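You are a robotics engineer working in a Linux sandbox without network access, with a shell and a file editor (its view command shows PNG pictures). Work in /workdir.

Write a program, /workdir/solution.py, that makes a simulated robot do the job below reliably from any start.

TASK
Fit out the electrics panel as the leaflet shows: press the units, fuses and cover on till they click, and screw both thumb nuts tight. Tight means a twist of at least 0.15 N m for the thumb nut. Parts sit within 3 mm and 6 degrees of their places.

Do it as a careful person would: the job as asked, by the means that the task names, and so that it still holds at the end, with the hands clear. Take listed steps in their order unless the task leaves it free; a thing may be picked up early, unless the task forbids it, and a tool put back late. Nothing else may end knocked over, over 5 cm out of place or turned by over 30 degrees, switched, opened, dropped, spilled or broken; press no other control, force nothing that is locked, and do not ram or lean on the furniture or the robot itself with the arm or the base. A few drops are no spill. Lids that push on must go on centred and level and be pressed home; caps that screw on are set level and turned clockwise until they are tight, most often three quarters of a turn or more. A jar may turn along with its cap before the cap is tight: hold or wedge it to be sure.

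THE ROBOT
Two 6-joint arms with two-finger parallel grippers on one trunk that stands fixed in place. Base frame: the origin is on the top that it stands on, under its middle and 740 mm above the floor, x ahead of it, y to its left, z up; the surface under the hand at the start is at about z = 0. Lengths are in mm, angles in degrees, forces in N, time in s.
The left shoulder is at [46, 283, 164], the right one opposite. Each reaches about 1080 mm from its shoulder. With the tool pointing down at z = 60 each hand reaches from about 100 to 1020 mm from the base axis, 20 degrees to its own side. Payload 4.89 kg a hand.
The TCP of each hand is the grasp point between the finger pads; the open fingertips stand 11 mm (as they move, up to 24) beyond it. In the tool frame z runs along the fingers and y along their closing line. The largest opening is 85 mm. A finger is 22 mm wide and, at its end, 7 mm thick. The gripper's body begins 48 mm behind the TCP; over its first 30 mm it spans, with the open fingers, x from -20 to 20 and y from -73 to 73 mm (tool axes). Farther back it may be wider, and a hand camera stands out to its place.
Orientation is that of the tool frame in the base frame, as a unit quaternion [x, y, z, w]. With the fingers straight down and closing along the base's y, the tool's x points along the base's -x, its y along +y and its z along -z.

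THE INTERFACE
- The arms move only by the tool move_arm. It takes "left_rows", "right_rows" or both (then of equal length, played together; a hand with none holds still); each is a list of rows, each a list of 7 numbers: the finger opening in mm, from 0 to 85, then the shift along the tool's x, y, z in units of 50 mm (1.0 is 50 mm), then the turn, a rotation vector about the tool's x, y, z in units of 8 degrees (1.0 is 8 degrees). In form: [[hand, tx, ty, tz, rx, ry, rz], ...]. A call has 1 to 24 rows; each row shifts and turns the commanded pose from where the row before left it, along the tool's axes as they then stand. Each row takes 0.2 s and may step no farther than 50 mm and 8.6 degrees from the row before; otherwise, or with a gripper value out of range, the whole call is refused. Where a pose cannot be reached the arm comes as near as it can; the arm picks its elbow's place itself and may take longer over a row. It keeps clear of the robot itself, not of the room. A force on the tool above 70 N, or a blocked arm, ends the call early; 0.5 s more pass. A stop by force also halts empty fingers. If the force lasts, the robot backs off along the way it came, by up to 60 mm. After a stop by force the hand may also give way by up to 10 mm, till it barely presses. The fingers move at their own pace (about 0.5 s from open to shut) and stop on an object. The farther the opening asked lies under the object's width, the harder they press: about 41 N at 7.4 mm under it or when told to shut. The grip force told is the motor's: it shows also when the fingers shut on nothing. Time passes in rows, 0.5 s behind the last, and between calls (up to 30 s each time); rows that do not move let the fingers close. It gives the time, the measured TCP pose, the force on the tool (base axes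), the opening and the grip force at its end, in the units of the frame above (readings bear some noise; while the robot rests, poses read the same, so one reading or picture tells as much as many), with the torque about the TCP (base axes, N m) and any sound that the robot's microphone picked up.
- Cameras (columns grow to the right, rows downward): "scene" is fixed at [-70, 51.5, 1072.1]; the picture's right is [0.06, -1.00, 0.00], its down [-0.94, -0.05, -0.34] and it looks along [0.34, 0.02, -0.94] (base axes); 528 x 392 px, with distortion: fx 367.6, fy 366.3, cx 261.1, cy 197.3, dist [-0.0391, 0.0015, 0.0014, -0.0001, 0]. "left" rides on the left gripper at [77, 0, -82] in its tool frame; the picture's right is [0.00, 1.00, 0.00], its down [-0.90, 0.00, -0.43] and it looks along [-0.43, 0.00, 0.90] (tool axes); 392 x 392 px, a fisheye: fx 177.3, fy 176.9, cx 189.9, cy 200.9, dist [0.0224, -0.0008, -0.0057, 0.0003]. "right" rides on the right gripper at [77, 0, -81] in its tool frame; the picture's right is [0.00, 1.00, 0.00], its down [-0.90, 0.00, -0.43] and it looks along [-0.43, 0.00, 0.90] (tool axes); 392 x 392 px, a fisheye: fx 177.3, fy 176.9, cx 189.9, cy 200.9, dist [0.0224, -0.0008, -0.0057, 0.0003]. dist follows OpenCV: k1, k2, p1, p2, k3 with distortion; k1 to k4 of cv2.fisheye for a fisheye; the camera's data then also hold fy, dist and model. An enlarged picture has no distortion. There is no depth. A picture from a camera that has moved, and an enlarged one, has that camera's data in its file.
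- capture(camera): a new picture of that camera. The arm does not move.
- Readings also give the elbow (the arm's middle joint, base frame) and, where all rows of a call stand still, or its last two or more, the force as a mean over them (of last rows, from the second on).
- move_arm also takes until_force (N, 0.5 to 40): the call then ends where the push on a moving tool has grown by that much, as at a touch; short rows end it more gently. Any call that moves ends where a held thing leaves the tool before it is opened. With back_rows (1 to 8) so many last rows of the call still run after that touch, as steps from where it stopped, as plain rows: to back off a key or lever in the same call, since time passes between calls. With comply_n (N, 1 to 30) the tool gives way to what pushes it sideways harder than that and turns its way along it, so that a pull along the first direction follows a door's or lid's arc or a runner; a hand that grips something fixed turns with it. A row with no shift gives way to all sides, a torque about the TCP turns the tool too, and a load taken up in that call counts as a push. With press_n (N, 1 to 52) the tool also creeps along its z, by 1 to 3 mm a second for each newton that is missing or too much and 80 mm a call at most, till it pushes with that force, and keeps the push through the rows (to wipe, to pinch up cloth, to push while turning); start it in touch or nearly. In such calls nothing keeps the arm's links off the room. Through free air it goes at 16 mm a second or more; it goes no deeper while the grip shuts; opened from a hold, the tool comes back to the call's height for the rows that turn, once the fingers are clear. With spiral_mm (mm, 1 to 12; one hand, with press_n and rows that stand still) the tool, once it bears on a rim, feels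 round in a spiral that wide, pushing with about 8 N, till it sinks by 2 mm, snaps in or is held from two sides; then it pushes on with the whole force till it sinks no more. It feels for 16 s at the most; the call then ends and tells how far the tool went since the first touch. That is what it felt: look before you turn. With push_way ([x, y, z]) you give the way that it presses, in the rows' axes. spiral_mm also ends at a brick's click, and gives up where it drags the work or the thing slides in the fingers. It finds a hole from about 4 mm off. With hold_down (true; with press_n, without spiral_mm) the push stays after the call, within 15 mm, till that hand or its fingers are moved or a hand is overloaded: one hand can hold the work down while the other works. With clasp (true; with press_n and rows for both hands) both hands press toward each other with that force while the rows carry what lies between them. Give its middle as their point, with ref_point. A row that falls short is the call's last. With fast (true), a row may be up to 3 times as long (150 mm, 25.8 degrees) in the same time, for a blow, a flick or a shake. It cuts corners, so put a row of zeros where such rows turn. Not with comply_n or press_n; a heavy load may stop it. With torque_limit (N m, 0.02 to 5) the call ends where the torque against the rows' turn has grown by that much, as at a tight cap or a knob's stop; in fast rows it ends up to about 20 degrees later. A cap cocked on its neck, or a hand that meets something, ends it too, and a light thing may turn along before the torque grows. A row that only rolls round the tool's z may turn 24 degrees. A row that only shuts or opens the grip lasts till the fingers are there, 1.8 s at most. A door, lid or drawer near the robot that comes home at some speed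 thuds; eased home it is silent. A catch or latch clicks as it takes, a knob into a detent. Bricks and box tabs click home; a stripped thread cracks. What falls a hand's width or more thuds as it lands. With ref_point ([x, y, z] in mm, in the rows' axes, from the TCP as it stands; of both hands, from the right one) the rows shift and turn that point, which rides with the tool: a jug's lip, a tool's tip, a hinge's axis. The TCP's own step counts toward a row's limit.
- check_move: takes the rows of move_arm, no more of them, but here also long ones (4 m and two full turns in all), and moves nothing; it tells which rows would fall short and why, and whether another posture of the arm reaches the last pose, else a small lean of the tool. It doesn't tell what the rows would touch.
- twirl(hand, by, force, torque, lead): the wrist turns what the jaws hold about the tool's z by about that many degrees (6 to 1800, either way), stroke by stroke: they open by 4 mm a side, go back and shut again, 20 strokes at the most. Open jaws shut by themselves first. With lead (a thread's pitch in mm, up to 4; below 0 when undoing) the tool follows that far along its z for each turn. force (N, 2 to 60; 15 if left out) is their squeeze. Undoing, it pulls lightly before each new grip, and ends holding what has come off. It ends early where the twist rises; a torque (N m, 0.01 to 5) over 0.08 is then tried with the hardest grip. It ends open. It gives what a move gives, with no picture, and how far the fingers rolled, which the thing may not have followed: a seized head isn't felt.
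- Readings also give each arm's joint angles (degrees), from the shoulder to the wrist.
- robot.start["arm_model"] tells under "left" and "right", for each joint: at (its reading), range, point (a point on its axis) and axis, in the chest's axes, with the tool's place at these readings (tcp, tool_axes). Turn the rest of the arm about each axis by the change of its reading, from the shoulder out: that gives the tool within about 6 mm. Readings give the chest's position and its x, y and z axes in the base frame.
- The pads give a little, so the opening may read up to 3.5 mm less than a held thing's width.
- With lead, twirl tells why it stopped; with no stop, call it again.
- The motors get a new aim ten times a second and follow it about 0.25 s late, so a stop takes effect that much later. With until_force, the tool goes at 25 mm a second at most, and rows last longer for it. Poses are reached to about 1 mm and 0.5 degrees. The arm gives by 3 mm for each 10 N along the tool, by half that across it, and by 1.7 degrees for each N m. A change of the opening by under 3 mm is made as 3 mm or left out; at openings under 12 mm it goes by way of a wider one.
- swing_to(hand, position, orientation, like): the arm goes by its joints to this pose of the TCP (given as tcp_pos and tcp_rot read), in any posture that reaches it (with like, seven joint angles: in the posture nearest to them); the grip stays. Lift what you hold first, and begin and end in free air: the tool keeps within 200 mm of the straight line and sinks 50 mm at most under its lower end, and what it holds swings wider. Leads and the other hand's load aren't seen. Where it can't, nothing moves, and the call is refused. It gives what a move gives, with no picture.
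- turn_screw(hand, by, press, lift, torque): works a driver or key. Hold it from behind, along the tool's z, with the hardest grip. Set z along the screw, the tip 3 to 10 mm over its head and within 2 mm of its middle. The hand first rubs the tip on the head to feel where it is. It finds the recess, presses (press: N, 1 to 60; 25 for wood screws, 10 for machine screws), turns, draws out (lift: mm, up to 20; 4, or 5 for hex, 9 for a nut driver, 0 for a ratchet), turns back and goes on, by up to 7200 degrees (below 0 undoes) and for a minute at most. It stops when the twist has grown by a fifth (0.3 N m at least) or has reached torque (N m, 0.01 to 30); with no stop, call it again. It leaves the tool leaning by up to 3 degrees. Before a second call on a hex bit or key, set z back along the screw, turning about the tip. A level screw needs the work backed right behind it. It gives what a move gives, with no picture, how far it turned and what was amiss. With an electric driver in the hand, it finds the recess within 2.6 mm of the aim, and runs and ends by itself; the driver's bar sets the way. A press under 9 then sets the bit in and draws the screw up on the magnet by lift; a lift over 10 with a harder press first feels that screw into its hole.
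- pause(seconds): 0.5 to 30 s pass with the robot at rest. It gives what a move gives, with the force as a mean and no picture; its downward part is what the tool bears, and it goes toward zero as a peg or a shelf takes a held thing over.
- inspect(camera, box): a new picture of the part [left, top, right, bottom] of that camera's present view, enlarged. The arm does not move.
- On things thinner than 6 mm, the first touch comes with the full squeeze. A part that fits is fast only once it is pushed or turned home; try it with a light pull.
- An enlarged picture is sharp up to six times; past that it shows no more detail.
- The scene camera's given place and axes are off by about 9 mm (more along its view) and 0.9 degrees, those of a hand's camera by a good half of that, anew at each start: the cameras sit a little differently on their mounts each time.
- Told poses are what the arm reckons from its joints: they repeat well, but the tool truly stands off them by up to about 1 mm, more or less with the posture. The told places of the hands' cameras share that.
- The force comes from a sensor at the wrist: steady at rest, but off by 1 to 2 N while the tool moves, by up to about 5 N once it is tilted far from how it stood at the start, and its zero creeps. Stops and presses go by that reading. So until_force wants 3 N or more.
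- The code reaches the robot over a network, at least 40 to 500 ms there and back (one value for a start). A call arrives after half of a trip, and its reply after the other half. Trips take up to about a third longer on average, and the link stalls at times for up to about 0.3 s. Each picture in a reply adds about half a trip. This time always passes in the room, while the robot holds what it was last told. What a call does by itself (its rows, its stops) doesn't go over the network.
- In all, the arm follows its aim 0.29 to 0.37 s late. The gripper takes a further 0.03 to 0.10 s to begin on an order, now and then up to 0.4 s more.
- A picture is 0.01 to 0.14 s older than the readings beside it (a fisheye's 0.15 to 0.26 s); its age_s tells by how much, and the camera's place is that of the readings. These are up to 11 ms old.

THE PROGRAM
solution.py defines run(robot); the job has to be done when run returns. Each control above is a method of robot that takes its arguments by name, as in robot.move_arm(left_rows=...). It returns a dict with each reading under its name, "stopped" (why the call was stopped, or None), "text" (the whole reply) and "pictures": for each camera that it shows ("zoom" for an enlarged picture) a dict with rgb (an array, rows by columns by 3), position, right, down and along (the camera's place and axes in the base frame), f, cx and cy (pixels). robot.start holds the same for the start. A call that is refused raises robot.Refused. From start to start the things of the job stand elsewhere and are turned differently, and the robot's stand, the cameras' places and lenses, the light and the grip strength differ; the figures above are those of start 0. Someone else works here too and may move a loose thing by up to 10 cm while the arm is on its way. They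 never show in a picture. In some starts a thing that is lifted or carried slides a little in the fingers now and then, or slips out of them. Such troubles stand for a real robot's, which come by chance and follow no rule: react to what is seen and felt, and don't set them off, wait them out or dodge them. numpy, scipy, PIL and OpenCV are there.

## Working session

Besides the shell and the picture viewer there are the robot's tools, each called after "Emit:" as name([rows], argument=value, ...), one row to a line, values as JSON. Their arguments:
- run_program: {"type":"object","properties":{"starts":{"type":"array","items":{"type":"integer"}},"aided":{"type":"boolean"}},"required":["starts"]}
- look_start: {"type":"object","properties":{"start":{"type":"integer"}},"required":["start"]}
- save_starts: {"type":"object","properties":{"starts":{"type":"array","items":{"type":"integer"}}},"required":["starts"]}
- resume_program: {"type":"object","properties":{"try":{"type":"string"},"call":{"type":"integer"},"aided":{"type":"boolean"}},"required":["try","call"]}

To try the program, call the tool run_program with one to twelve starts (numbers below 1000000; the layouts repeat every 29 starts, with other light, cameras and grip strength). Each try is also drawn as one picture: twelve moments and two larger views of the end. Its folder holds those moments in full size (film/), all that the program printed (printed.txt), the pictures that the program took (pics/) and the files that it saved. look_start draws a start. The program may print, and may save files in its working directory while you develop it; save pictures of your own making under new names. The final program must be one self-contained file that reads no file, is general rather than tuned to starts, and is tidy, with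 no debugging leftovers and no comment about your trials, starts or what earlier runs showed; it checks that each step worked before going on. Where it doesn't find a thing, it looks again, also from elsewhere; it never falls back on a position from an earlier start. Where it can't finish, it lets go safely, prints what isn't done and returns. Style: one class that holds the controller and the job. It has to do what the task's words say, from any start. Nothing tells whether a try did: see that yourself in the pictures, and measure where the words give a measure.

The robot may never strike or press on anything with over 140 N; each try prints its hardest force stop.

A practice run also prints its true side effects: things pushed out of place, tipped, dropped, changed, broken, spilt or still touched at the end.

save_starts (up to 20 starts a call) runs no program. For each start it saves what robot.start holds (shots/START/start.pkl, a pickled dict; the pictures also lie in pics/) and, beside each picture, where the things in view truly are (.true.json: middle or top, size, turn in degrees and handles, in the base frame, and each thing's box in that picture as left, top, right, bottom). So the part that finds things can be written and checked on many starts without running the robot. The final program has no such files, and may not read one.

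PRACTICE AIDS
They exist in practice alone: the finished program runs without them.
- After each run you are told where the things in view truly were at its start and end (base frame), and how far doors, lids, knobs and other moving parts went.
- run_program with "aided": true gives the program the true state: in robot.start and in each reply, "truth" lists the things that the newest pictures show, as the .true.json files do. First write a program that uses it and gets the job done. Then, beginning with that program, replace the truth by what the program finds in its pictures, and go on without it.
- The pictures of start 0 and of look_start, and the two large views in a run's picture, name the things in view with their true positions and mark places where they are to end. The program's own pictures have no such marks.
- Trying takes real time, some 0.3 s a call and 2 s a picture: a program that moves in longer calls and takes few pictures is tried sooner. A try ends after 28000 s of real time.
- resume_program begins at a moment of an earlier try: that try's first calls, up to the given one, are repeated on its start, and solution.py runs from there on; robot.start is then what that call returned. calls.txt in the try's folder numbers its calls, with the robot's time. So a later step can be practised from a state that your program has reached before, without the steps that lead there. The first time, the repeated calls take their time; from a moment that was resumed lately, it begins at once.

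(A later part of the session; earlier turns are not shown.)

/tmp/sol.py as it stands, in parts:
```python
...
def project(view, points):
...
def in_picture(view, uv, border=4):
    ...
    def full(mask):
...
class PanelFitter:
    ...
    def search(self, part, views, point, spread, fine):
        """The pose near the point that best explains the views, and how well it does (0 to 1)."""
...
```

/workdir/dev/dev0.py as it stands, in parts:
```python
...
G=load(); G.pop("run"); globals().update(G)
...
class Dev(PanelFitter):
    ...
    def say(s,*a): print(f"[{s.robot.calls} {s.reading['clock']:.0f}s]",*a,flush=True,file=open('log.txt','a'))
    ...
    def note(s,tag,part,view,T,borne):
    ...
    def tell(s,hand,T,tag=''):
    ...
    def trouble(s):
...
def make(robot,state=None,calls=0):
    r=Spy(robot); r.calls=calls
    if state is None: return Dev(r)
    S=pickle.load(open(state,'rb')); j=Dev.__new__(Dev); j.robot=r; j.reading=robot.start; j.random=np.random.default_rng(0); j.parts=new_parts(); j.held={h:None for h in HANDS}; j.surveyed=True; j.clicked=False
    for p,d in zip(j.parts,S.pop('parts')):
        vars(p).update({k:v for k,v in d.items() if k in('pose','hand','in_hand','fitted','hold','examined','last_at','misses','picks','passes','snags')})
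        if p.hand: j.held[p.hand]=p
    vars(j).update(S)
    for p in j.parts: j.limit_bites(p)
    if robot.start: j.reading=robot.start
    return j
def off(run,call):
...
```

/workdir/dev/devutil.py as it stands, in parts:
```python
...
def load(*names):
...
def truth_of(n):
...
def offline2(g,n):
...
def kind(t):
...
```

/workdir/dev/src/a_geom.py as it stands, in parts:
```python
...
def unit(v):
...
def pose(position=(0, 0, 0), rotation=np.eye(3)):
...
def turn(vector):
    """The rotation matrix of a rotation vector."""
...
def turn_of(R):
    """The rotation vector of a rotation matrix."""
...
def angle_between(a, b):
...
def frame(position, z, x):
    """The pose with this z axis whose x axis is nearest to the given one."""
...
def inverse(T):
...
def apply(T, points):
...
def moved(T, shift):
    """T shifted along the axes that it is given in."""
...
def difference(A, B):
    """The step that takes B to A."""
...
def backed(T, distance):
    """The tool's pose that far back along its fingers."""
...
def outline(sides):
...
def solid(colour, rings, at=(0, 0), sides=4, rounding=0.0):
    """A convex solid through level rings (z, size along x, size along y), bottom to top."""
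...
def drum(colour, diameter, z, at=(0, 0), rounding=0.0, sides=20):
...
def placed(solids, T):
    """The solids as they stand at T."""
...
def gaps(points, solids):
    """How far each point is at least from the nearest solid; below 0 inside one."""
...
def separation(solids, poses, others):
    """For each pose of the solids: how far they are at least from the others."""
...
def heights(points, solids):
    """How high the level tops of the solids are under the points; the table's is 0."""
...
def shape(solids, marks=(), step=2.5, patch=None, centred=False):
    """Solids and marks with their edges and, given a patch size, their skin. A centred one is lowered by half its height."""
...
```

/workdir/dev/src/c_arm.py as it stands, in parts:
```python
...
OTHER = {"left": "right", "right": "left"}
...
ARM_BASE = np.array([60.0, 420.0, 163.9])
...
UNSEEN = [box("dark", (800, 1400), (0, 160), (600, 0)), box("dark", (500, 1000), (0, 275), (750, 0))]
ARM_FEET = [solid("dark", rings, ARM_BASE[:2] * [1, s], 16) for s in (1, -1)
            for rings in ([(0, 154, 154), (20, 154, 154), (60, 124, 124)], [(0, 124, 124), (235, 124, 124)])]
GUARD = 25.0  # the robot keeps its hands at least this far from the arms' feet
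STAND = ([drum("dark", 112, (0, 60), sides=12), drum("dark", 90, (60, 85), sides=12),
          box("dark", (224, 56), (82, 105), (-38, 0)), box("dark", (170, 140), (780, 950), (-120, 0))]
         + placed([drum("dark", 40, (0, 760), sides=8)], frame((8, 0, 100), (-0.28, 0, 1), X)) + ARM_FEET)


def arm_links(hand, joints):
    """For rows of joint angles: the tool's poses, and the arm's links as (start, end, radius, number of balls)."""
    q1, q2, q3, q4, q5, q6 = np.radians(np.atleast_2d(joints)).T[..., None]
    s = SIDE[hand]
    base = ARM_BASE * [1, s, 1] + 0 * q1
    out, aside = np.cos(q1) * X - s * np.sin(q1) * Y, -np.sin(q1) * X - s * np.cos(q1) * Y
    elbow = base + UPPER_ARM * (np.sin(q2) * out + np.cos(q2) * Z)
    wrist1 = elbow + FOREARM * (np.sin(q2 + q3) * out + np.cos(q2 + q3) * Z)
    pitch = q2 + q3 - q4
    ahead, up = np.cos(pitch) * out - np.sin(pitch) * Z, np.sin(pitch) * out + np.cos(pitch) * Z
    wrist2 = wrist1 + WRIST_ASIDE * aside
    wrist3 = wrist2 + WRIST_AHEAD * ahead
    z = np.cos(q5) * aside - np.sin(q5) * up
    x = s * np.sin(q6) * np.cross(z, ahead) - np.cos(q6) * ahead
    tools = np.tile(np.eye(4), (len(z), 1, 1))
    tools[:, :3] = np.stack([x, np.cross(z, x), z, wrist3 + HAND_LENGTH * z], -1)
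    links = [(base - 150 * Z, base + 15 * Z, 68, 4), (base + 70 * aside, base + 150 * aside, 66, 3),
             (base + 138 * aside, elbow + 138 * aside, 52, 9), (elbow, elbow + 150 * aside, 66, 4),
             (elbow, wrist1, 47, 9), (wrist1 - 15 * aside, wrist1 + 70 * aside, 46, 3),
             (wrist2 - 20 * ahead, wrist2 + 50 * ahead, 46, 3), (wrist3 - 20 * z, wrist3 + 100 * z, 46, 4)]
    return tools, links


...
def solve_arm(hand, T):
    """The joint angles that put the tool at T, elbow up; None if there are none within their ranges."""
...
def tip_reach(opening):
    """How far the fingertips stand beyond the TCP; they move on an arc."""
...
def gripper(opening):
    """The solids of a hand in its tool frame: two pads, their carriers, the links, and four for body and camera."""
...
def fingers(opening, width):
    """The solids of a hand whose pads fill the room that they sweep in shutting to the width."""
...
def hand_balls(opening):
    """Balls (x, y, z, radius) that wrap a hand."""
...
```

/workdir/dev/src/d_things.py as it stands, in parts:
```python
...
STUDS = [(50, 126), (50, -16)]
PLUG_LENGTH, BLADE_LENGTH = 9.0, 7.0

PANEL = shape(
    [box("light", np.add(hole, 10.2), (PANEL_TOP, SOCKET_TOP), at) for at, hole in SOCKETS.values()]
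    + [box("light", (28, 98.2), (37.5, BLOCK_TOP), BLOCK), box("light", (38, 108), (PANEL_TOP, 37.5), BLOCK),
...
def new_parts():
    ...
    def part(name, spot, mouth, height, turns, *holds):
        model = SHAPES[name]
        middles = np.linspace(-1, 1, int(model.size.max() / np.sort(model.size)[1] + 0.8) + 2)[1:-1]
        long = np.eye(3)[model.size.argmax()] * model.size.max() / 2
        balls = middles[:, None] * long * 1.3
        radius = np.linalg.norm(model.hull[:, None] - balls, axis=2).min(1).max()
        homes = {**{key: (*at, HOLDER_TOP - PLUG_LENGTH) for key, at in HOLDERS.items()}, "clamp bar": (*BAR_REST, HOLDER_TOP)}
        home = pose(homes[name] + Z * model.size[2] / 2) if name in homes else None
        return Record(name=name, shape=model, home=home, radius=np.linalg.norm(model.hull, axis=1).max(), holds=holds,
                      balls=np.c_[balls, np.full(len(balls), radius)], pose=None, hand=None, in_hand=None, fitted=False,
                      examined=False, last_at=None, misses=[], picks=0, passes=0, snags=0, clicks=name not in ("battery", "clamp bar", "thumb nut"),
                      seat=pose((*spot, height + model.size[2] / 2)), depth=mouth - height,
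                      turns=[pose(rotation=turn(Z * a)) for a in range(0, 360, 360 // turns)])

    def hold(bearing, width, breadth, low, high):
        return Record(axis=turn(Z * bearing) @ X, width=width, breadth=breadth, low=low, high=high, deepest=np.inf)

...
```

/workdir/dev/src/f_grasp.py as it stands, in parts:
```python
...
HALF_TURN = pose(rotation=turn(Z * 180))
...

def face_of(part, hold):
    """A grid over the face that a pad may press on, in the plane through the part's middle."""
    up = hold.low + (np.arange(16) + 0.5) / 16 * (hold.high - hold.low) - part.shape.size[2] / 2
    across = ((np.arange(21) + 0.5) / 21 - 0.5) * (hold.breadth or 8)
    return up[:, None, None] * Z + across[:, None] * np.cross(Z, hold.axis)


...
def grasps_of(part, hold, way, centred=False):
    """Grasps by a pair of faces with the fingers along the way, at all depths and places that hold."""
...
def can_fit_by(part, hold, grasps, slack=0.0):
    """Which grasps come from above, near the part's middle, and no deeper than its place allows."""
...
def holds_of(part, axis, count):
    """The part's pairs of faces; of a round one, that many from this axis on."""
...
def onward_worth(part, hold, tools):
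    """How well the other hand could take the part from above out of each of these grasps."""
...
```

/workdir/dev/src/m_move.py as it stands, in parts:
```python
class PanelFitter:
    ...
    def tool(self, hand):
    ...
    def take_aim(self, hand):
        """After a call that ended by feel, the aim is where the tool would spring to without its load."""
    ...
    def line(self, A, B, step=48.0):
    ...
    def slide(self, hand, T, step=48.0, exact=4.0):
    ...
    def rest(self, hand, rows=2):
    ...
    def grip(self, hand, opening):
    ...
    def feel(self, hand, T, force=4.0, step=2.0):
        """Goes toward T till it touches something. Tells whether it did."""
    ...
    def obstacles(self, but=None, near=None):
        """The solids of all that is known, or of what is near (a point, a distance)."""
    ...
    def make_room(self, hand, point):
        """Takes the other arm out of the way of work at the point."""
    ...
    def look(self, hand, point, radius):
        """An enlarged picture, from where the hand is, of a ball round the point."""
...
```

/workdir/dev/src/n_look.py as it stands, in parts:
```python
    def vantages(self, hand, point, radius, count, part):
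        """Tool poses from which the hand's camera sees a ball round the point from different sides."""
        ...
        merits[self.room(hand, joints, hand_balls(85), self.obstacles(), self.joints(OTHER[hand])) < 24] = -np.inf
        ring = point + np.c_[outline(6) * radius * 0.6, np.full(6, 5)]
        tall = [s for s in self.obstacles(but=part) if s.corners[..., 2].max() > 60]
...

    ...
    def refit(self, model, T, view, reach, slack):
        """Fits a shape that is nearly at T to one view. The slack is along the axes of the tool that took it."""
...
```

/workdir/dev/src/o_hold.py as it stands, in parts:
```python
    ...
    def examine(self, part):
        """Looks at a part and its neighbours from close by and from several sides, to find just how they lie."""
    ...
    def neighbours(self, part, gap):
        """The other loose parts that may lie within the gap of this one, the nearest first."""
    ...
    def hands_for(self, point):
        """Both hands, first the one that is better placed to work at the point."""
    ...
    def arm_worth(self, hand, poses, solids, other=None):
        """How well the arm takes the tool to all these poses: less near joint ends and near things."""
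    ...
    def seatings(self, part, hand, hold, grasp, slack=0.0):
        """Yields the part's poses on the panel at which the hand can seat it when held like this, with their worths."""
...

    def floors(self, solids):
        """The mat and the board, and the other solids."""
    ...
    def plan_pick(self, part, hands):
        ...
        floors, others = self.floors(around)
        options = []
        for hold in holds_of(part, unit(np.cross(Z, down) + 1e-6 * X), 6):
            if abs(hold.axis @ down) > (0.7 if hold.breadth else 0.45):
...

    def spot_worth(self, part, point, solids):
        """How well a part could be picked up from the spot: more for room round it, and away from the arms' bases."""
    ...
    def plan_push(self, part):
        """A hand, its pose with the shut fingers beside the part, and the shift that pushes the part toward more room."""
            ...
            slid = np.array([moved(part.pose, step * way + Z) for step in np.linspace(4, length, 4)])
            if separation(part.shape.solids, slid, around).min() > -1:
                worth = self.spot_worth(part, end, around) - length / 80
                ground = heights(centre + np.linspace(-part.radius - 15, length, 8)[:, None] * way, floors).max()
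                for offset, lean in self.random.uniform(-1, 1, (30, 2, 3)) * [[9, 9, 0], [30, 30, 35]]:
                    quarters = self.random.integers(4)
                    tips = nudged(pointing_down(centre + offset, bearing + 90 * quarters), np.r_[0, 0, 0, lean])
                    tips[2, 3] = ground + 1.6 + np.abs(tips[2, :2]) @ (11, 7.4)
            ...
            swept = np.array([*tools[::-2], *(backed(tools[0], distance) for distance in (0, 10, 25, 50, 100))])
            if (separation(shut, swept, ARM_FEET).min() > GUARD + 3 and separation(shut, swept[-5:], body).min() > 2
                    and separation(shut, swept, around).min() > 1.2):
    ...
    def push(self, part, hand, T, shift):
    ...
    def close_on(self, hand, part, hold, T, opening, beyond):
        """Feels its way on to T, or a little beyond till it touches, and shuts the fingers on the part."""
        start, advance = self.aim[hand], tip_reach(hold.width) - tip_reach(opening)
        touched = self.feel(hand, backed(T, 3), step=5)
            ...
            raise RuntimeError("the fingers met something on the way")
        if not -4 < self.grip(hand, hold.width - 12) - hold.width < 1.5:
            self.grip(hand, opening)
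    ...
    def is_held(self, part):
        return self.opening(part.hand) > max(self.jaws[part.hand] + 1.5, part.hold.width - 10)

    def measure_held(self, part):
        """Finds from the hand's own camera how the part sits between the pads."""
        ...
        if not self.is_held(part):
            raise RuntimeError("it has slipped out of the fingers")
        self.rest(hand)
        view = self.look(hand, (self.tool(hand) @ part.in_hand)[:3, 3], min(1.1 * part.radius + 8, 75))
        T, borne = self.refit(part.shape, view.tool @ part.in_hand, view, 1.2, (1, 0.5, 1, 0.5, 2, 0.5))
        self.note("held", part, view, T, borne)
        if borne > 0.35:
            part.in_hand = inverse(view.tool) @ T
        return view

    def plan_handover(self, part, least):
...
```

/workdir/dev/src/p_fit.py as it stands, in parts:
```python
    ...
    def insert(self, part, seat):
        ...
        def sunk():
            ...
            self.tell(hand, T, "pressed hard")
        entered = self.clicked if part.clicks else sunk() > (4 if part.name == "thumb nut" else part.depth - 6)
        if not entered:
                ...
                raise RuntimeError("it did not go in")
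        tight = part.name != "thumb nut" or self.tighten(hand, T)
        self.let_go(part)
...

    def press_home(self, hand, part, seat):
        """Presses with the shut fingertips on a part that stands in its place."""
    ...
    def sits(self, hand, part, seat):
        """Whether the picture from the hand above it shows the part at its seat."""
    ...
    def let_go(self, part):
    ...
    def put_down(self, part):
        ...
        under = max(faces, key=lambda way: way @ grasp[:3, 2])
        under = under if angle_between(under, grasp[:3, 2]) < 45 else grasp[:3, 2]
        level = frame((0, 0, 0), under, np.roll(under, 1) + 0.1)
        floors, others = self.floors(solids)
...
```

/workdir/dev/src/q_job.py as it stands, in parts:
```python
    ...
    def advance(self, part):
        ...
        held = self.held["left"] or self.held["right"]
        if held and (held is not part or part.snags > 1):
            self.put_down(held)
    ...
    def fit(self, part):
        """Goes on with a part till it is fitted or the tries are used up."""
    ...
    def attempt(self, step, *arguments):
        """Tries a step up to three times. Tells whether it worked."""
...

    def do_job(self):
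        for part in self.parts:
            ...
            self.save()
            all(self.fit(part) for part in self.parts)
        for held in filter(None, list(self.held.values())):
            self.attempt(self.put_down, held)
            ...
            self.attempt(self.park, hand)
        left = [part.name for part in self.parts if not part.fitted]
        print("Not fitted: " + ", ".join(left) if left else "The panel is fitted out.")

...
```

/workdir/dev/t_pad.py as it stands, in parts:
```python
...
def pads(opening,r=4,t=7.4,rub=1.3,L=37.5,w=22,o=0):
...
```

```bash
cd /workdir/dev; cat > t_guard2.py <<'EOF'
from dev0 import *
out=pickle.load(open('/workdir/runs/026_start14/guard.pkl','rb'))
import collections; C=collections.Counter(); lim=[]
for A,B,t in out:
    m=re.search(r'\(row (\d+): ([^;]*); short by ([\d.]+) mm and ([\d.]+)',t)
    C[m and (m[1],m[2])]+=1
    if m and m[1]=='7' and 'body' in m[2]: lim.append(moved(B,unit(A[:3,3]-B[:3,3])*float(m[3])))
print(C); print(out[0][2][:300])
g=gripper(30); names=['pad']*2+['car']*2+['heel','in1','in2','k1','k2','k3']*2+['body','drum','back','cam']
pts=[shape([s],step=3).edges.points for s in g]
def dist(P,R,z0):
    r=np.hypot(*(P[:,:2]-ARM_BASE[:2]).T); return np.hypot(r,np.maximum(z0-P[:,2],0))-R
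rows=[]
for T in lim:
    q=solve_arm('right',T); d=[dist(apply(T,p),62,0).min() for p in pts]; k=int(np.argmin(d)); P=apply(T,pts[k]); i=dist(P,62,0).argmin()
    rows.append((names[k],P[i,2],d[k],separation(g,T[None],ARM_FEET)[0]))
for n in sorted(set(r[0] for r in rows)):
    for lo,hi in((0,20),(20,45),(45,80),(80,400)):
        a=np.array([r[2:] for r in rows if r[0]==n and lo<=r[1]<hi])
        if len(a): print(n,lo,hi,len(a),'cyl',np.percentile(a[:,0],[0,50,100]),'feet',np.percentile(a[:,1],[0,50,100]))
pickle.dump(lim,open('lim.pk','wb'))
EOF
python t_guard2.py
```

```text
Counter({('7', "the arm would meet the robot's body"): 175, ('7', 'the arm would meet the other arm'): 85})
right hand would fall short: row 7 (row 7: the arm would meet the other arm; short by 130.0 mm and 0.0 degrees; no clear posture reaches the last pose from here)
back 80 400 6 cyl [16.9 24.4 37.6] feet [12.2 22.9 36.7]
body 80 400 3 cyl [15.  29.  55.5] feet [15.5 28.8 55.9]
cam 80 400 10 cyl [16.1 25.3 28.8] feet [12.  24.1 29.3]
car 20 45 14 cyl [28.7 37.3 41.4] feet [14.7 24.9 29.1]
car 45 80 3 cyl [30.9 37.1 41.9] feet [29.7 35.3 41.8]
heel 45 80 8 cyl [26.6 31.5 41.1] feet [17.3 18.8 28.5]
heel 80 400 7 cyl [21.5 38.4 41. ] feet [21.7 37.  38.4]
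k3 80 400 34 cyl [14.8 29.7 42.2] feet [15.4 28.6 36.8]
pad 0 20 17 cyl [17.7 24.8 36.8] feet [ 2.7  9.7 22.3]
pad 20 45 53 cyl [18.5 33.8 43.3] feet [ 4.3 19.5 35.2]
pad 45 80 20 cyl [28.4 40.8 43.9] feet [27.6 37.2 42.6]
```

```bash
cd /workdir/dev; cat > t_guard3.py <<'EOF'
from dev0 import *
out=pickle.load(open('/workdir/runs/026_start14/guard.pkl','rb'))
print(sorted(set(float(re.search(r'short by ([\d.]+)',t)[1]) for A,B,t in out if 'body' in t))[:25])
lim=pickle.load(open('lim.pk','rb')); L=np.array(lim)
g=gripper(30); P=shape(g,step=4).edges.points; W=np.array([apply(T,P) for T in lim]); r=np.hypot(W[...,0]-60,W[...,1]-420); z=W[...,2]
for z0 in (0,30,50,64,80,100):
    d=np.hypot(r,np.maximum(z0-z,0)); m=d.min(1); print(z0,np.percentile(m,[0,10,50,90,100]),m.std().round(1))
# nearest point in tool frame for the plain cylinder
d=r; i=d.argmin(1); o=np.argsort(d.min(1))
for k in list(o[:8])+list(o[-8:]): 
    T=lim[k]; rad=unit(np.r_[T[:2,3]-ARM_BASE[:2],0]); print(round(d[k,i[k]]),'z',round(z[k,i[k]]),'pt',P[i[k]].round(),'inward',(-rad@T[:3,:3]*10).round())
EOF
python t_guard3.py
```

```text
[59.0, 61.0, 62.0, 64.0, 65.0, 67.0, 70.0, 72.0, 73.0, 74.0, 75.0, 76.0, 77.0, 78.0, 79.0, 80.0, 81.0, 82.0, 83.0, 84.0, 85.0, 86.0, 87.0, 88.0, 89.0]
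0 [ 76.9  82.5  93.9 103.2 117.7] 7.6
30 [ 76.9  83.5  94.5 103.2 117.7] 7.5
50 [ 76.9  86.1  96.3 104.4 117.7] 7.3
64 [ 76.9  86.2  98.5 105.9 117.7] 7.7
80 [ 76.9  86.2 100.9 110.8 117.7] 9.0
100 [ 76.9  86.2 104.2 118.9 122.7] 11.8
77 z 155 pt [ 12. -69. -75.] inward [  2. -10.   1.]
77 z 173 pt [-37.  42. -98.] inward [-6.  8.  1.]
78 z 153 pt [ 12.  69. -75.] inward [ 0. 10.  1.]
78 z 188 pt [101. -13. -80.] inward [9. 0. 5.]
79 z 130 pt [-54. -18. -84.] inward [-9. -2.  3.]
79 z 154 pt [-14.  68. -73.] inward [-4.  9.  2.]
80 z 15 pt [11. 21. 24.] inward [7. 3. 7.]
80 z 112 pt [-14. -68. -73.] inward [-5. -9.  1.]
105 z 63 pt [11. 21. 24.] inward [5. 6. 7.]
105 z 63 pt [-11.  17.  24.] inward [-5.  1.  8.]
105 z 61 pt [ 9. 22. 24.] inward [4. 7. 6.]
105 z 60 pt [ -9. -22.  24.] inward [-4. -7.  5.]
105 z 66 pt [  0. -22.  24.] inward [ 0. -6.  8.]
105 z 44 pt [-11.  21.  24.] inward [-9.  1.  5.]
106 z 62 pt [-11. -21.  24.] inward [-5. -6.  6.]
118 z 134 pt [-37. -42. -98.] inward [-7. -7.  0.]
```

```bash
cd /workdir/dev; cat >> t_guard3.py <<'EOF'
im=np.full((660,700,3),255,np.uint8)
for k in range(len(lim)):
    pts=np.c_[(r[k]-50)*6,650-z[k]*3].astype(np.int32); cv2.polylines(im,[cv2.convexHull(pts)],True,(0,0,0) if z[k].min()<25 else (200,100,0),1)
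for a in range(60,160,10): cv2.line(im,((a-50)*6,0),((a-50)*6,660),(0,0,255),1); cv2.putText(im,str(a),((a-50)*6+2,12),0,.4,(0,0,255))
for a in range(0,220,20): cv2.putText(im,str(a),(0,650-a*3),0,.4,(0,0,255))
cv2.imwrite('a.png',im)
EOF
python t_guard3.py >/dev/null
```

```text
(no output)
```

View /workdir/dev/a.png

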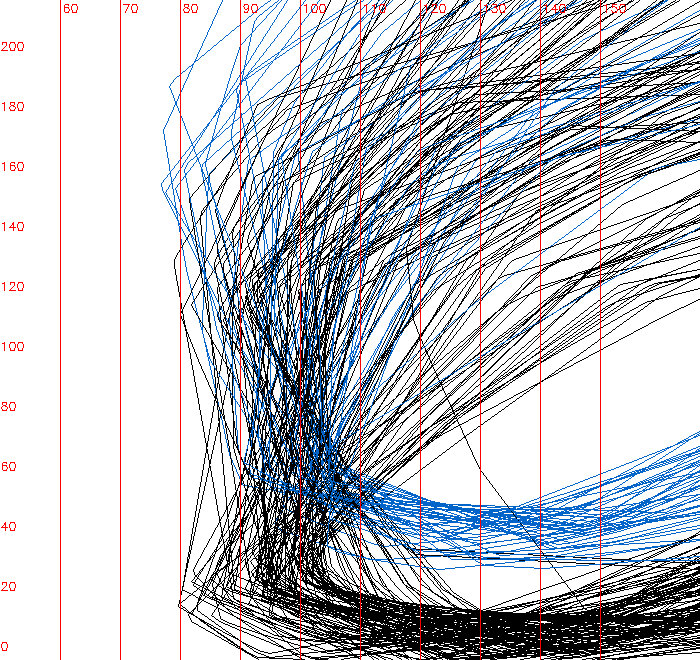

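```bash
cd /workdir/dev; python - <<'EOF'
p='/workdir/dev/src/c_arm.py'; s=open(p).read()
a=s.index("ARM_FEET = "); b=s.index("def arm_links")
s=s[:a]+'''STAND = ([drum("dark", 112, (0, 60), sides=12), drum("dark", 90, (60, 85), sides=12),
          box("dark", (224, 56), (82, 105), (-38, 0)), box("dark", (170, 140), (780, 950), (-120, 0))]
         + placed([drum("dark", 40, (0, 760), sides=8)], frame((8, 0, 100), (-0.28, 0, 1), X))
         + [solid("dark", rings, ARM_BASE[:2] * [1, s], 16) for s in (1, -1)
            for rings in ([(0, 154, 154), (20, 154, 154), (60, 124, 124)], [(0, 124, 124), (235, 124, 124)])])
GUARDED = [solid("dark", [(z, 2 * r, 2 * r) for z, r in rings], ARM_BASE[:2] * [1, s], 32) for s in (1, -1)
           for rings in ([(0, 86), (25, 96), (55, 102), (85, 98), (120, 86)], [(0, 84), (235, 84)])]  # barred to the hands


'''+s[b:]
open(p,'w').write(s)

p='/workdir/dev/src/d_things.py'; s=open(p).read()
s=s.replace("width=width, breadth=breadth, low=low, high=high, deepest=np.inf)","width=width, least=width, breadth=breadth, low=low, high=high, deepest=np.inf)")
s=s.replace("in_hand=None, fitted=False,","in_hand=None, fitted=False, tight=False,")
open(p,'w').write(s)

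p='/workdir/dev/src/n_look.py'; s=open(p).read()
s=s.replace("outline(6) * radius * 0.6, np.full(6, 5)]","outline(6) * min(radius * 0.6, 25), np.full(6, 5)]")
open(p,'w').write(s)

p='/workdir/dev/src/o_hold.py'; s=open(p).read()
a=s.index('    def floors(self'); b=s.index('    def spot_worth(self')
s=s[:a]+'''    def floors(self, solids, below=np.inf):
        """The mat and the board as far as their tops are below a height, and the other solids."""
        flat = [s.colour in ("mat", "wood") and np.ptp(s.corners[..., 0]) > 200 and s.corners[..., 2].max() < below for s in solids]
        return list(itertools.compress(solids, flat)), list(itertools.compress(solids, np.logical_not(flat)))

    def open_for(self, part, hold, grasps, floors, others):
        """For each grasp: the best opening to come with, what the room for it is worth, and the gap to the floor."""
        tools, openings = part.pose @ grasps, [w for w in hold.width + np.array([14, 9, 6]) if w <= 85]
        above = np.array([separation(fingers(w, hold.least), tools, floors) for w in openings])
        beside = np.array([np.minimum(separation(fingers(w, hold.least), tools, others) + 0.5,
                                      separation(gripper(w), grasps, part.shape.solids)) for w in openings]) * (above > 0.4)
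        best = beside.max(0)
        return np.array(openings)[beside.argmax(0)], np.where(best > 1.5, 0.6 * np.log(best.clip(1, 6) / 6), -np.inf), above[-1]

    def square_grasps(self, part, floors, others):
        """Yields grasps by the part's faces: those that it can be fitted by at once, and those to pass it on from."""
        down = -part.pose[2, :3]
        for hold in holds_of(part, unit(np.cross(Z, down) + 1e-6 * X), 6):
            if abs(hold.axis @ down) > (0.7 if hold.breadth else 0.45):
                continue
            steepest = unit(down - hold.axis * (hold.axis @ down))
            square = max([Z, -Z, np.cross(Z, hold.axis), np.cross(hold.axis, Z)], key=lambda way: way @ down)
            leans = [turn(hold.axis * angle) @ steepest for angle in (0, 12, -12, 25, -25)]
            for way in [square] + [way for way in leans if angle_between(way, square) > 7]:
                if angle_between(way, down) > 50:
                    continue
                g = grasps_of(part, hold, way, centred=angle_between(way, -Z) < 1 and not hold.breadth)
                worth = g.worth - angle_between(way, down) / 60 - min(angle_between(way, square), 30) / 40
                keep = np.flatnonzero(separation(gripper(hold.width), part.pose @ g.tools, floors) > 0.4)
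                keep = keep[np.argsort(-worth[keep] - can_fit_by(part, hold, g.tools[keep]))[:70]]
                if not len(keep):
                    continue
                openings, room, above = self.open_for(part, hold, g.tools[keep], floors, others)
                worth = worth[keep] + room - self.random.uniform(0, 0.4 * part.snags)
                onward = np.maximum(onward_worth(part, hold, g.tools[keep]), -3) - 1
                at_once = np.where(can_fit_by(part, hold, g.tools[keep]), worth, -np.inf)
                for direct, total in ((True, at_once), (False, worth + onward)):
                    for i in np.argsort(-total)[:4]:
                        yield Record(worth=total[i], hold=hold, grasp=g.tools[keep[i]], opening=openings[i], above=above[i], direct=direct)

    def rough_grasps(self, part, floors, others):
        """Yields grasps that shut on the part whichever way it lies. They do for taking it to a better spot."""
        hull, body = apply(part.pose, part.shape.hull), placed(part.shape.solids[:1], part.pose)
        bulk = self.random.uniform(hull.min(0), hull.max(0), (1500, 3))
        bulk = bulk[gaps(bulk, body) < 0]
        ground = heights(bulk.mean(0), floors)
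        levels = np.unique(np.maximum(hull[:, 2].max() - np.array([22, 14, 9, 6]), ground + 0.8))
        for bearing in np.arange(self.random.uniform(0, 9), 180, 9):
            axis = turn(Z * bearing) @ X
            width = np.ceil(np.ptp(hull @ axis))
            middle = bulk.mean(0) + axis * ((hull @ axis).min() + width / 2 - bulk.mean(0) @ axis)
            if width > 79:
                continue
            hold = Record(axis=axis @ part.pose[:3, :3], width=width, least=np.ceil(0.55 * width), breadth=1, down=-part.pose[2, :3])
            for lean in range(-48, 49, 12):
                R = frame((0, 0, 0), turn(axis * lean) @ -Z, np.cross(axis, -Z))[:3, :3]
                tips = [np.r_[middle[:2], level + 11 * abs(R[2, 0])] + aside * np.cross(axis, Z)
                        for level in levels for aside in np.arange(-18, 19, 2)]
                tools = np.array([backed(pose(tip, R), tip_reach(hold.least)) for tip in tips])
                inside = (bulk - tools[:, None, :3, 3]) @ R
                under = (np.abs(inside[..., 0]) < 11) & (inside[..., 2] < tip_reach(width))
                lever = np.linalg.norm((under @ bulk) / (under.sum(1)[:, None] + 1e-9) - bulk.mean(0), axis=1)
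                keep = np.flatnonzero(under.mean(1) > 0.15)
                if len(keep):
                    grasps = inverse(part.pose) @ tools[keep]
                    openings, room, above = self.open_for(part, hold, grasps, floors, others)
                    worth = room + np.log(under[keep].mean(1)) - lever[keep] / 12 - abs(lean) / 60 - (width - part.holds[0].width) / 40
                    for i in np.argsort(-worth)[:4]:
                        yield Record(worth=worth[i], hold=hold, grasp=grasps[i], opening=openings[i], above=above[i], direct=False)

    def plan_pick(self, part, hands, grasps):
        """Yields those of the grasps that a hand can come to, the best first."""
        solids, around = self.obstacles(but=part), self.obstacles(but=part, near=(part.pose[:3, 3], 220))
        floors, others = self.floors(around, apply(part.pose, part.shape.hull)[:, 2].min() + 5)
        close = [s for s in others if gaps(part.pose[:3, 3], [s]) < part.radius + 90]
        options = [Record(**{**vars(g), "worth": g.worth - 0.3 * rank, "hand": hand, "grasp": g.grasp @ flip})
                   for g in grasps(part, floors, close) if g.worth > -np.inf
                   for rank, hand in enumerate(hands) for flip in (np.eye(4), HALF_TURN)]
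        checked = []
        for option in sorted(options, key=lambda option: -option.worth):
            while checked and max(c.worth for c in checked) > option.worth:
                checked.sort(key=lambda c: c.worth)
                yield checked.pop()
            T = part.pose @ option.grasp
            line = np.array([backed(T, distance) for distance in (0, 25, 50, 90, 130)])
            option.worth += self.arm_worth(option.hand, [*line[::2], moved(T, 20 * Z)], solids)
            if option.worth > -np.inf:
                whole = gripper(option.opening)
                option.guard = separation(whole, line, GUARDED).min()
                spare = min(separation(whole[-3:], line, around).min() - 6, option.guard, separation(whole, line[1:], others).min() - 2)
                if spare > 0 and (not option.direct or any(self.seatings(part, option.hand, option.hold, option.grasp))):
                    option.worth -= max(8 - spare, 0) / 12
                    checked.append(option)
        yield from sorted(checked, key=lambda c: -c.worth)

    def ways_to_pick(self, part, hands):
        """Yields good grasps by the part's faces, then rough ones, then the poorer ones by its faces."""
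        square, spare = itertools.tee(self.plan_pick(part, hands, self.square_grasps))
        yield from itertools.islice(itertools.takewhile(lambda plan: plan.worth > -7 + part.snags, square), 8)
        yield from itertools.islice(self.plan_pick(part, hands, self.rough_grasps), 30)
        yield from itertools.islice(spare, 12)

    def in_the_way(self, part, hands):
        """The nearest loose part without which this one could be picked up, if there is one."""
        for other in self.neighbours(part, 60):
            place, other.pose = other.pose, None
            freed = any(self.ways_to_pick(part, hands))
            other.pose = place
            if freed:
                return other
        return None

    def in_reach(self, hand, T):
        """Asks the robot whether its own guard lets the tool go straight on to T."""
        step = inverse(self.aim[hand]) @ T
        row = np.r_[self.jaws[hand], step[:3, 3] / 50, turn_of(step) / 8].tolist()
        return "fall short" not in self.robot.check_move(**{hand + "_rows": [row]})["text"]

    def pick(self, part, may_clear=True):
        """Picks the part up. If there is no way to, it picks up a neighbour that is in the way or pushes the part."""
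        seen_by = self.examine(part)
        hands, barred, tries = [seen_by, OTHER[seen_by]], -np.inf, 0
        for plan in self.ways_to_pick(part, hands):
            if plan.guard < barred + 1.5 or tries > 7:
                continue
            hand, T, tries = plan.hand, part.pose @ plan.grasp, tries + 1
            rise = 22 + tip_reach(plan.hold.width) - apply(inverse(plan.grasp), part.shape.hull)[:, 2].min()
            self.make_room(hand, T[:3, 3])
            line = [backed(T, distance) for distance in np.linspace(rise, max(rise, 130), 4)]
            joints = [solve_arm(hand, T) for T in line]
            if any(q is None for q in joints):
                continue
            outside = line[np.argmax(self.room(hand, joints, hand_balls(plan.opening), self.obstacles(but=part)).clip(None, 12))]
            try:
                self.go(hand, outside, plan.opening)
            except RuntimeError:
                self.trouble()
                continue
            if self.in_reach(hand, T):
                return self.take(part, plan, line[0], outside)
            barred = min(plan.guard, 12)
        part.snags += 1
        other = may_clear and part.snags % 3 and self.in_the_way(part, hands)
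        return self.pick(other, may_clear=False) if other else self.push(part, *self.plan_push(part))

    def take(self, part, plan, over, outside):
        """Goes from outside to just over the part, corrects the aim by a picture, grasps the part and lifts it out."""
        hand = plan.hand
        self.say("plan", hand, plan.direct, round(plan.worth, 2), plan.hold.width, plan.hold.least, plan.grasp[:3, 3], over[:3, 2] * 10, round(plan.guard))
        self.slide(hand, over, step=25, exact=1.9)
        view = self.look(hand, part.pose[:3, 3], 1.1 * part.radius + 10)
        view.screens += [s for s in self.obstacles(but=part, near=(part.pose[:3, 3], 150)) if COLOURS.index(s.colour) not in GROUND]
        found, borne = self.refit(part.shape, part.pose, view, 1.4, (2, 2, 0.1, 0.2, 0.2, 1))
        self.note('pre', part, view, found, borne)
        if borne < 0.35 or np.linalg.norm(difference(found, part.pose)[:3]) > 4:
            self.slide(hand, outside, step=25)
            raise RuntimeError("it is no longer where it was")
        T = found @ plan.grasp
        self.slide(hand, backed(T, np.linalg.norm((over - part.pose @ plan.grasp)[:3, 3]) - 18), exact=1.9)
        part.pose = found
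        try:
            self.close_on(hand, part, plan.hold, T, plan.opening, 3.0 if plan.above < 2.5 else 0.0)
            part.picks, part.passes, part.snags = part.picks + 1, 0, 0
            self.slide(hand, moved(self.aim[hand], 12 * Z), step=6)
        finally:
            self.slide(hand, moved(outside, 12 * Z), step=20)
        self.measure_held(part)

'''+s[b:]
s=s.replace('''            if separation(part.shape.solids, slid, around).min() > -1:
                worth = self.spot_worth(part, end, around) - length / 80
                ground = heights(centre + np.linspace(-part.radius - 15, length, 8)[:, None] * way, floors).max()
''','''            ground = heights(centre + np.linspace(-part.radius - 15, length, 8)[:, None] * way, floors).max()
            if separation(part.shape.solids, slid, around).min() > -1 and ground < top - 4:
                worth = self.spot_worth(part, end, around) - length / 80
''')
s=s.replace('''        options = []
        for bearing, length in''','''        options, top = [], apply(part.pose, part.shape.hull)[:, 2].max()
        for bearing, length in''')
s=s.replace("separation(shut, swept, ARM_FEET).min() > GUARD + 3","separation(shut, swept, GUARDED).min() > 3")
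s=s.replace("if not -4 < self.grip(hand, hold.width - 12) - hold.width < 1.5:","if not hold.least - 4 < self.grip(hand, hold.least - 12) < hold.width + 1.5:")
s=s.replace("advance = self.aim[hand], tip_reach(hold.width) - tip_reach(opening)","advance = self.aim[hand], tip_reach(hold.least) - tip_reach(opening)")
s=s.replace("part.hold.width - 10)","part.hold.least - 10)")
s=s.replace('''            raise RuntimeError("it has slipped out of the fingers")
        self.rest(hand)
''','''            raise RuntimeError("it has slipped out of the fingers")
        if is_rough(part.hold):
            return
        self.rest(hand)
''').replace('''            part.in_hand = inverse(view.tool) @ T
        return view
''','''            part.in_hand = inverse(view.tool) @ T
''')
open(p,'w').write(s)

p='/workdir/dev/src/f_grasp.py'; s=open(p).read()
s=s.replace('''def face_of(part, hold):''','''def is_rough(hold):
    """Whether the hold leaves it open how the part turns, and so how narrow it is, between the pads."""
    return hold.least < hold.width


def face_of(part, hold):''')
open(p,'w').write(s)

p='/workdir/dev/src/p_fit.py'; s=open(p).read()
s=s.replace('''        under = under if angle_between(under, grasp[:3, 2]) < 45 else grasp[:3, 2]
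''','''        under = part.hold.down if is_rough(part.hold) else under if angle_between(under, grasp[:3, 2]) < 45 else grasp[:3, 2]
''')
s=s.replace("sunk() > (4 if part.name == \"thumb nut\" else part.depth - 6)","sunk() > (6 if part.name == \"thumb nut\" else part.depth - 6)")
a=s.index('        tight = part.name != "thumb nut"'); b=s.index('    def press_home')
s=s[:a]+'''        if part.name == "thumb nut":
            part.worked_from, seat = (hand, pose(self.tool(hand)[:3, 3] * [1, 1, 0] + T[2, 3] * Z, T[:3, :3])), moved(seat, Z)
            self.screw(hand, RUN_DOWN)
        self.let_go(part)
        if part.clicks and not self.clicked:
            self.press_home(hand, part, seat)
        if not (self.clicked and part.clicks or self.sits(hand, part, seat)):
            raise RuntimeError("it does not sit right")
        part.pose, part.fitted = seat, True

    def screw(self, hand, angle):
        """Turns the nut between the fingers clockwise by the angle, or till it is tight. Tells whether it is."""
        for _ in range(5):
            reading = self.call("twirl", hand=hand, by=min(angle, 1800), torque=TIGHT, lead=1.0)
            self.tell(hand, self.aim[hand], "twirl")
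            self.take_aim(hand)
            angle -= abs(reading["fingers rolled"])
            if reading["stopped"] or angle < 60:
                break
        return "twist" in str(reading["stopped"])

    def tighten(self, nut):
        """Goes back to a nut that was run down its stud, and screws it tight."""
        hand, T = nut.worked_from
        nut.tight = False
        self.make_room(hand, T[:3, 3])
        self.go(hand, moved(T, 45 * Z), nut.holds[0].width + 14)
        self.slide(hand, moved(T, 16 * Z), step=15, exact=1.9)
        self.feel(hand, moved(T, 0.5 * Z), 6, 3)
        self.tell(hand, T, "at nut")
        nut.tight = self.screw(hand, 3000)
        self.tell(hand, T, "tightened")
        self.grip(hand, nut.holds[0].width + 14)
        self.slide(hand, moved(self.aim[hand], 40 * Z), step=15)
        if not (nut.tight and self.sits(hand, nut, nut.pose)):
            nut.tight = False
            raise RuntimeError("the nut did not get tight")

'''+s[b:]
open(p,'w').write(s)

p='/workdir/dev/src/d_things.py'; s=open(p).read()
s=s.replace('''PLUG_LENGTH, BLADE_LENGTH = 9.0, 7.0
''','''PLUG_LENGTH, BLADE_LENGTH = 9.0, 7.0
RUN_DOWN = 1560.0  # takes a nut from the thread's start to just over the bar; one that bears alone would tip the bar up
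TIGHT = 0.25  # N m
''')
open(p,'w').write(s)

p='/workdir/dev/src/q_job.py'; s=open(p).read()
s=s.replace("(held is not part or part.snags > 1)","(held is not part or part.snags > 1 or is_rough(part.hold))")
s=s.replace('''            all(self.fit(part) for part in self.parts)
''','''            self.finish()
''')
s=s.replace('''    def do_job(self):''','''    def finish(self):
        """Fits all parts in their order, then tightens the nuts by turns."""
        if all(part.fitted or self.fit(part) for part in self.parts):
            first, second = self.parts[-2:]
            for nut in (first, second, first):
                self.attempt(self.tighten, nut)

    def do_job(self):''')
s=s.replace('''        left = [part.name for part in self.parts if not part.fitted]
        print("Not fitted: "''','''        left = [part.name for part in self.parts if not part.fitted or part.name == "thumb nut" and not part.tight]
        print("Not done: "''')
open(p,'w').write(s)
p='/workdir/dev/dev0.py'; s=open(p).read()
s=s.replace("'picks','passes','snags')","'picks','passes','snags','worked_from','tight')")
s=s.replace("        if p.hand: j.held[p.hand]=p\n","        if p.hand: j.held[p.hand]=p; p.hold.least=getattr(p.hold,'least',p.hold.width)\n")
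open(p,'w').write(s)
EOF
cat > t1.py <<'EOF'
from dev0 import *
for run,call,i in (('022_start2',456,6),('024_start2',570,6),('024_start2',570,12),('025_start8',301,4),('025_start13',437,5),('025_start5',477,7)):
    j=off(run,call); p=j.parts[i]; print(p.name,p.pose[:3,3],p.pose[:3,0]*10); t0=time.time()
    for plan in itertools.islice(j.ways_to_pick(p,j.hands_for(p.pose[:3,3])),2):
        T=p.pose@plan.grasp; print('  pick',plan.hand,plan.direct,round(plan.worth,1),plan.hold.width,plan.hold.least,plan.opening,T[:3,3],T[:3,2]*10,T[:3,1]*10,round(plan.guard),round(time.time()-t0))
EOF
python t1.py
```

```text
yellow fuse [178.8 298.    9. ] [ 7.  -5.6  4.5]
  pick right False -1.5 26.0 15.0 32.0 [173.4 299.5  25.1] [  0.   0. -10.] [ -0.7 -10.    0. ] 20 2
  pick right False -1.5 26.0 15.0 32.0 [173.4 299.5  25.1] [  0.   0. -10.] [ 0.7 10.  -0. ] 8 2
yellow fuse [176.  314.2   3.4] [-5.2  8.5  0. ]
  pick right False -3.4 25.0 14.0 31.0 [173.9 316.1  27.5] [-3.5  2.1 -9.1] [-5.2 -8.6  0. ] 37 1
  pick right False -3.4 25.0 14.0 31.0 [173.9 316.1  27.5] [-3.5  2.1 -9.1] [ 5.2  8.6 -0. ] 9 1
thumb nut [158.2 458.1  12.3] [-2.8 -4.7  8.4]Traceback (most recent call last):
  File "/workdir/dev/t1.py", line 3, in <module>
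    j=off(run,call); p=j.parts[i]; print(p.name,p.pose[:3,3],p.pose[:3,0]*10); t0=time.time()
  File "/workdir/dev/dev0.py", line 67, in off
    return make(Record(start=None,Refused=Exception),glob.glob(f'/workdir/runs/{run}*/state{call}.pk')[0],call)
                                                     ~~~~~~~~~~~~~~~~~~~~~~~~~~~~~~~~~~~~~~~~~~~~~~~~~^^^
IndexError: list index out of range
```

```bash
cd /workdir/dev; cat > t_all.py <<'EOF'
from dev0 import *
base=off('025_start5',477)
for n in map(int,sys.argv[1:]):
    T=truth_of(n); j=base; j.random=np.random.default_rng(0)
    py=[t for t in T if 'clamp' in t['name']][0]['centre'][1]-262; P=pose((363,py,0)); j.panel={h:P for h in HANDS}
    B=[t for t in T if 'basket' in t['name']]
    tn=lambda t:t.get('turn',t.get('yaw'))
    bp=pose((*B[0]['centre'][:2],0),turn(Z*(tn(B[0])+90))) if B else pose((328,py+515,0))
    j.fixtures.update(panel=placed(PANEL.solids+BOARD,P),basket=placed(BASKET.solids,bp),leaflet=placed(LEAFLET,moved(P,(166,10,0))))
    used=set(); flat={}
    for i,p in enumerate(j.parts):
        p.pose=None; p.fitted=False; p.snags=0
        L=[t for t in T if kind(t)==p.name and id(t) not in used]
        if not L or i<4 or i==8: continue
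        t=L[0]; used.add(id(t)); c=np.array(t['centre'],float); flat[i]=t['tilt']
        if 'fuse' in p.name: p.pose=pose(c,turn(Z*(tn(t)-90))@turn(X*87.3))
        else: p.pose=pose(c,turn(Z*(tn(t)+90))@turn(X*(t['tilt'] if t['tilt']>80 else 0)))
    out=[]
    for i in (4,5,6,7,11,12):
        p=j.parts[i]
        if p.pose is None: out.append(f'{i} unseen'); continue
        keep=p.pose
        for flip in ((0,180) if i<8 else (0,)):
            p.pose=pose(keep[:3,3],turn(Z*flip)@keep[:3,:3]); hands=j.hands_for(keep[:3,3])
            plan=next(j.ways_to_pick(p,hands),None)
            if plan is None:
                o=j.in_the_way(p,hands)
                try: r=o.name if o else j.plan_push(p) and 'PUSH'
                except RuntimeError: r='NONE'
                out.append(f'{p.name[:3]}{flip} t{flat[i]} {r}')
            elif is_rough(plan.hold): out.append(f'{p.name[:3]}{flip} rough{plan.worth:.1f} g{plan.guard:.0f}')
        p.pose=None
    print(n,'' if B else 'nobasket','; '.join(out),flush=True)
EOF
python -c "
from devutil import *
print([t for t in truth_of(13) if 'blue bl' in t['name']])"
(python t_all.py $(seq 0 2 28) > o1.txt 2>&1 & python t_all.py $(seq 1 2 27) > o2.txt 2>&1; wait); cat o1.txt o2.txt | sort -n
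```

```text
[{'name': 'blue blade fuse', 'centre': [212.0, 436.0, 3.0], 'size': [6.0, 19.0, 19.0], 'yaw': -139.0, 'tilt': 87, 'foot_top_z': [-1.0, 7.0], 'box': [349, 58, 358, 69]}]
0 nobasket red0 rough-0.8 g9; red180 rough-0.9 g8; gre0 rough-2.7 g22; gre180 rough-2.3 g19
1 nobasket 
2 nobasket yel180 rough-3.2 g44
3 nobasket gre0 rough-0.8 g178; gre180 rough-0.8 g178; thu0 rough-0.9 g125
4 nobasket yel0 t87 NONE; yel180 t87 NONE
5  gre0 rough-0.9 g265
6 nobasket gre0 rough-2.6 g6; gre180 rough-2.8 g0
7 nobasket blu180 rough-1.3 g156; gre180 rough-2.6 g265; thu0 rough-2.5 g10
8 nobasket red0 rough-1.4 g213; red180 rough-1.6 g212; blu0 rough-0.7 g25; blu180 rough-0.7 g26; thu0 rough-0.8 g97
9  blu0 rough-3.3 g77; blu180 t87 NONE; 6 unseen
10 nobasket blu0 t87 NONE; blu180 t87 NONE
11 nobasket 
12 nobasket blu0 rough-4.0 g7; blu180 rough-3.9 g3; yel0 t87 NONE; yel180 t87 NONE
13 nobasket blu0 t87 green fuse; blu180 t87 NONE; gre0 rough-0.9 g21; gre180 rough-1.0 g21
14 nobasket red0 rough-0.8 g9; red180 rough-0.8 g8; blu0 t87 NONE; blu180 t87 NONE; thu0 rough-1.3 g24
15 nobasket 
16 nobasket yel0 t87 NONE; yel180 t87 NONE
17 nobasket blu0 rough-0.6 g50; blu180 rough-0.6 g49
18 nobasket blu0 rough-0.6 g265; blu180 rough-0.6 g264; yel0 t87 NONE; yel180 t87 NONE; thu0 rough-2.0 g53
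19 nobasket yel0 rough-0.6 g20; yel180 rough-0.6 g21; thu0 rough-3.3 g5
20 nobasket blu0 rough-1.4 g224; blu180 rough-1.6 g224
21  gre0 rough-0.7 g115; gre180 rough-0.7 g110; thu0 rough-2.0 g2
22 nobasket 5 unseen; 6 unseen
23 nobasket 
24 nobasket thu0 rough-2.1 g33
25 nobasket red0 rough-2.6 g3; red180 rough-2.9 g0; thu0 rough-0.3 g6
26 nobasket blu0 rough-0.7 g80; blu180 rough-0.7 g79
27 nobasket red0 rough-1.3 g265; red180 rough-1.4 g267; 5 unseen; yel0 rough-1.7 g155; yel180 rough-1.6 g155
28  red0 rough-0.8 g261; red180 rough-0.9 g259; yel0 rough-0.8 g38; yel180 rough-0.8 g39; gre0 rough-0.9 g164; gre180 rough-0.9 g164
```

```bash
cd /workdir/dev; python - <<'EOF'
from devutil import *
import numpy as np
B={}
for n in range(29):
    L=list(truth_of(n))
    for d in ('data','data2'):
        f=f'/workdir/{d}/{n}.pkl'
        if os.path.exists(f):
            D=pickle.load(open(f,'rb')); t=D.get('truth',[]); L+=list(t.values() if isinstance(t,dict) else t)
    b=[t for t in L if 'basket' in t['name'] and 'centre' in t]
    py=[t for t in L if 'clamp' in t['name']][0]['centre'][1]-262
    if b: B[n]=b[0]; print(n,int(py),int(b[0]['centre'][0]),int(b[0]['centre'][1]-py),int(b[0]['yaw']),end=' | ')
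pickle.dump(B,open('baskets.pk','wb'))
print()
for n,k in((4,'yellow'),(9,'blue bl'),(10,'blue bl'),(12,'yellow'),(13,'blue bl'),(14,'blue bl'),(16,'yellow'),(18,'yellow')):
    t=[t for t in truth_of(n) if k in t['name']][0]; print(n,t['centre'],t['yaw'])
EOF
sed -i "s/B=\[t for t in T if 'basket' in t\['name'\]\]/B=[b for k,b in pickle.load(open('baskets.pk','rb')).items() if k==n]/; s/py+515/py+530/" t_all.py
(python t_all.py 4 9 10 12 > o1.txt 2>&1 & python t_all.py 13 14 16 18 > o2.txt 2>&1; wait); cat o1.txt o2.txt | sort -n
```

```text
0 55 407 526 -94 | 1 55 359 524 -87 | 2 -45 318 528 -94 | 3 -145 350 525 -87 | 4 -45 351 527 -90 | 5 55 362 501 -90 | 6 -45 316 534 -88 | 7 5 308 527 -86 | 8 -45 342 534 -89 | 9 -45 353 531 -88 | 10 -45 357 515 -89 | 11 -45 319 535 -90 | 12 5 401 504 -92 | 13 55 328 530 -90 | 14 -45 328 530 -90 | 15 -45 319 535 -92 | 16 5 305 518 -85 | 17 -45 322 512 -86 | 19 55 317 536 -89 | 21 55 278 542 -89 | 28 55 326 515 -103 | 
4 [310.0, 353.0, 3.0] -126.0
9 [209.0, 232.0, 15.0] 14.0
10 [164.0, 355.0, 3.0] 60.0
12 [174.0, 419.0, 3.0] 130.0
13 [212.0, 436.0, 3.0] -139.0
14 [158.0, 368.0, 3.0] 75.0
16 [212.0, 271.0, 15.0] -5.0
18 [159.0, 367.0, 3.0] 137.0
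4  yel0 rough-2.3 g103; yel180 rough-1.8 g96
9  blu0 rough-3.3 g77; blu180 t87 NONE; 6 unseen
10  blu0 rough-3.4 g4; blu180 rough-3.7 g3
12  blu0 rough-4.0 g8; blu180 rough-3.9 g2; yel0 t87 NONE; yel180 t87 NONE
13  blu0 rough-4.4 g0; blu180 rough-5.3 g0; gre0 rough-0.9 g20; gre180 rough-0.9 g21
14  red0 rough-0.8 g8; red180 rough-0.8 g8; blu0 t87 NONE; blu180 t87 NONE
16  yel0 t87 NONE; yel180 t87 NONE
18 nobasket blu0 rough-0.6 g265; blu180 rough-0.6 g264; yel0 t87 NONE; yel180 t87 NONE; thu0 rough-1.3 g47
```

```bash
cd /workdir/dev; cat > t1.py <<'EOF'
from dev0 import *
G['CAL']=True
ims=[]
for n,c in((9,(209,232,15)),(16,(212,271,15)),(12,(174,419,3)),(14,(158,368,3))):
    D,j=offline2(G,n); c=np.array(c,float)
    V=[v for v in D.get('all',D['survey']) if in_picture(v,project(v,c),20)]
    V.sort(key=lambda v:np.linalg.norm((v.camera[:3,3]-c)[:2])-v.f/5)
    for v in V[:2]:
        u=project(v,c); k=v.f/np.linalg.norm(v.camera[:3,3]-c); s=330/(130*k)
        ims.append(cv2.warpAffine((255*(v.rgb/255.)**.75).astype(np.uint8),np.array([[s,0,165-s*u[0]],[0,s,165-s*u[1]]]),(330,330),flags=cv2.INTER_CUBIC)[:,:,::-1])
cv2.imwrite('a.png',np.vstack([np.hstack(ims[0::2]),np.hstack(ims[1::2])]))
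EOF
python t1.py
```

```text
(no output)
```

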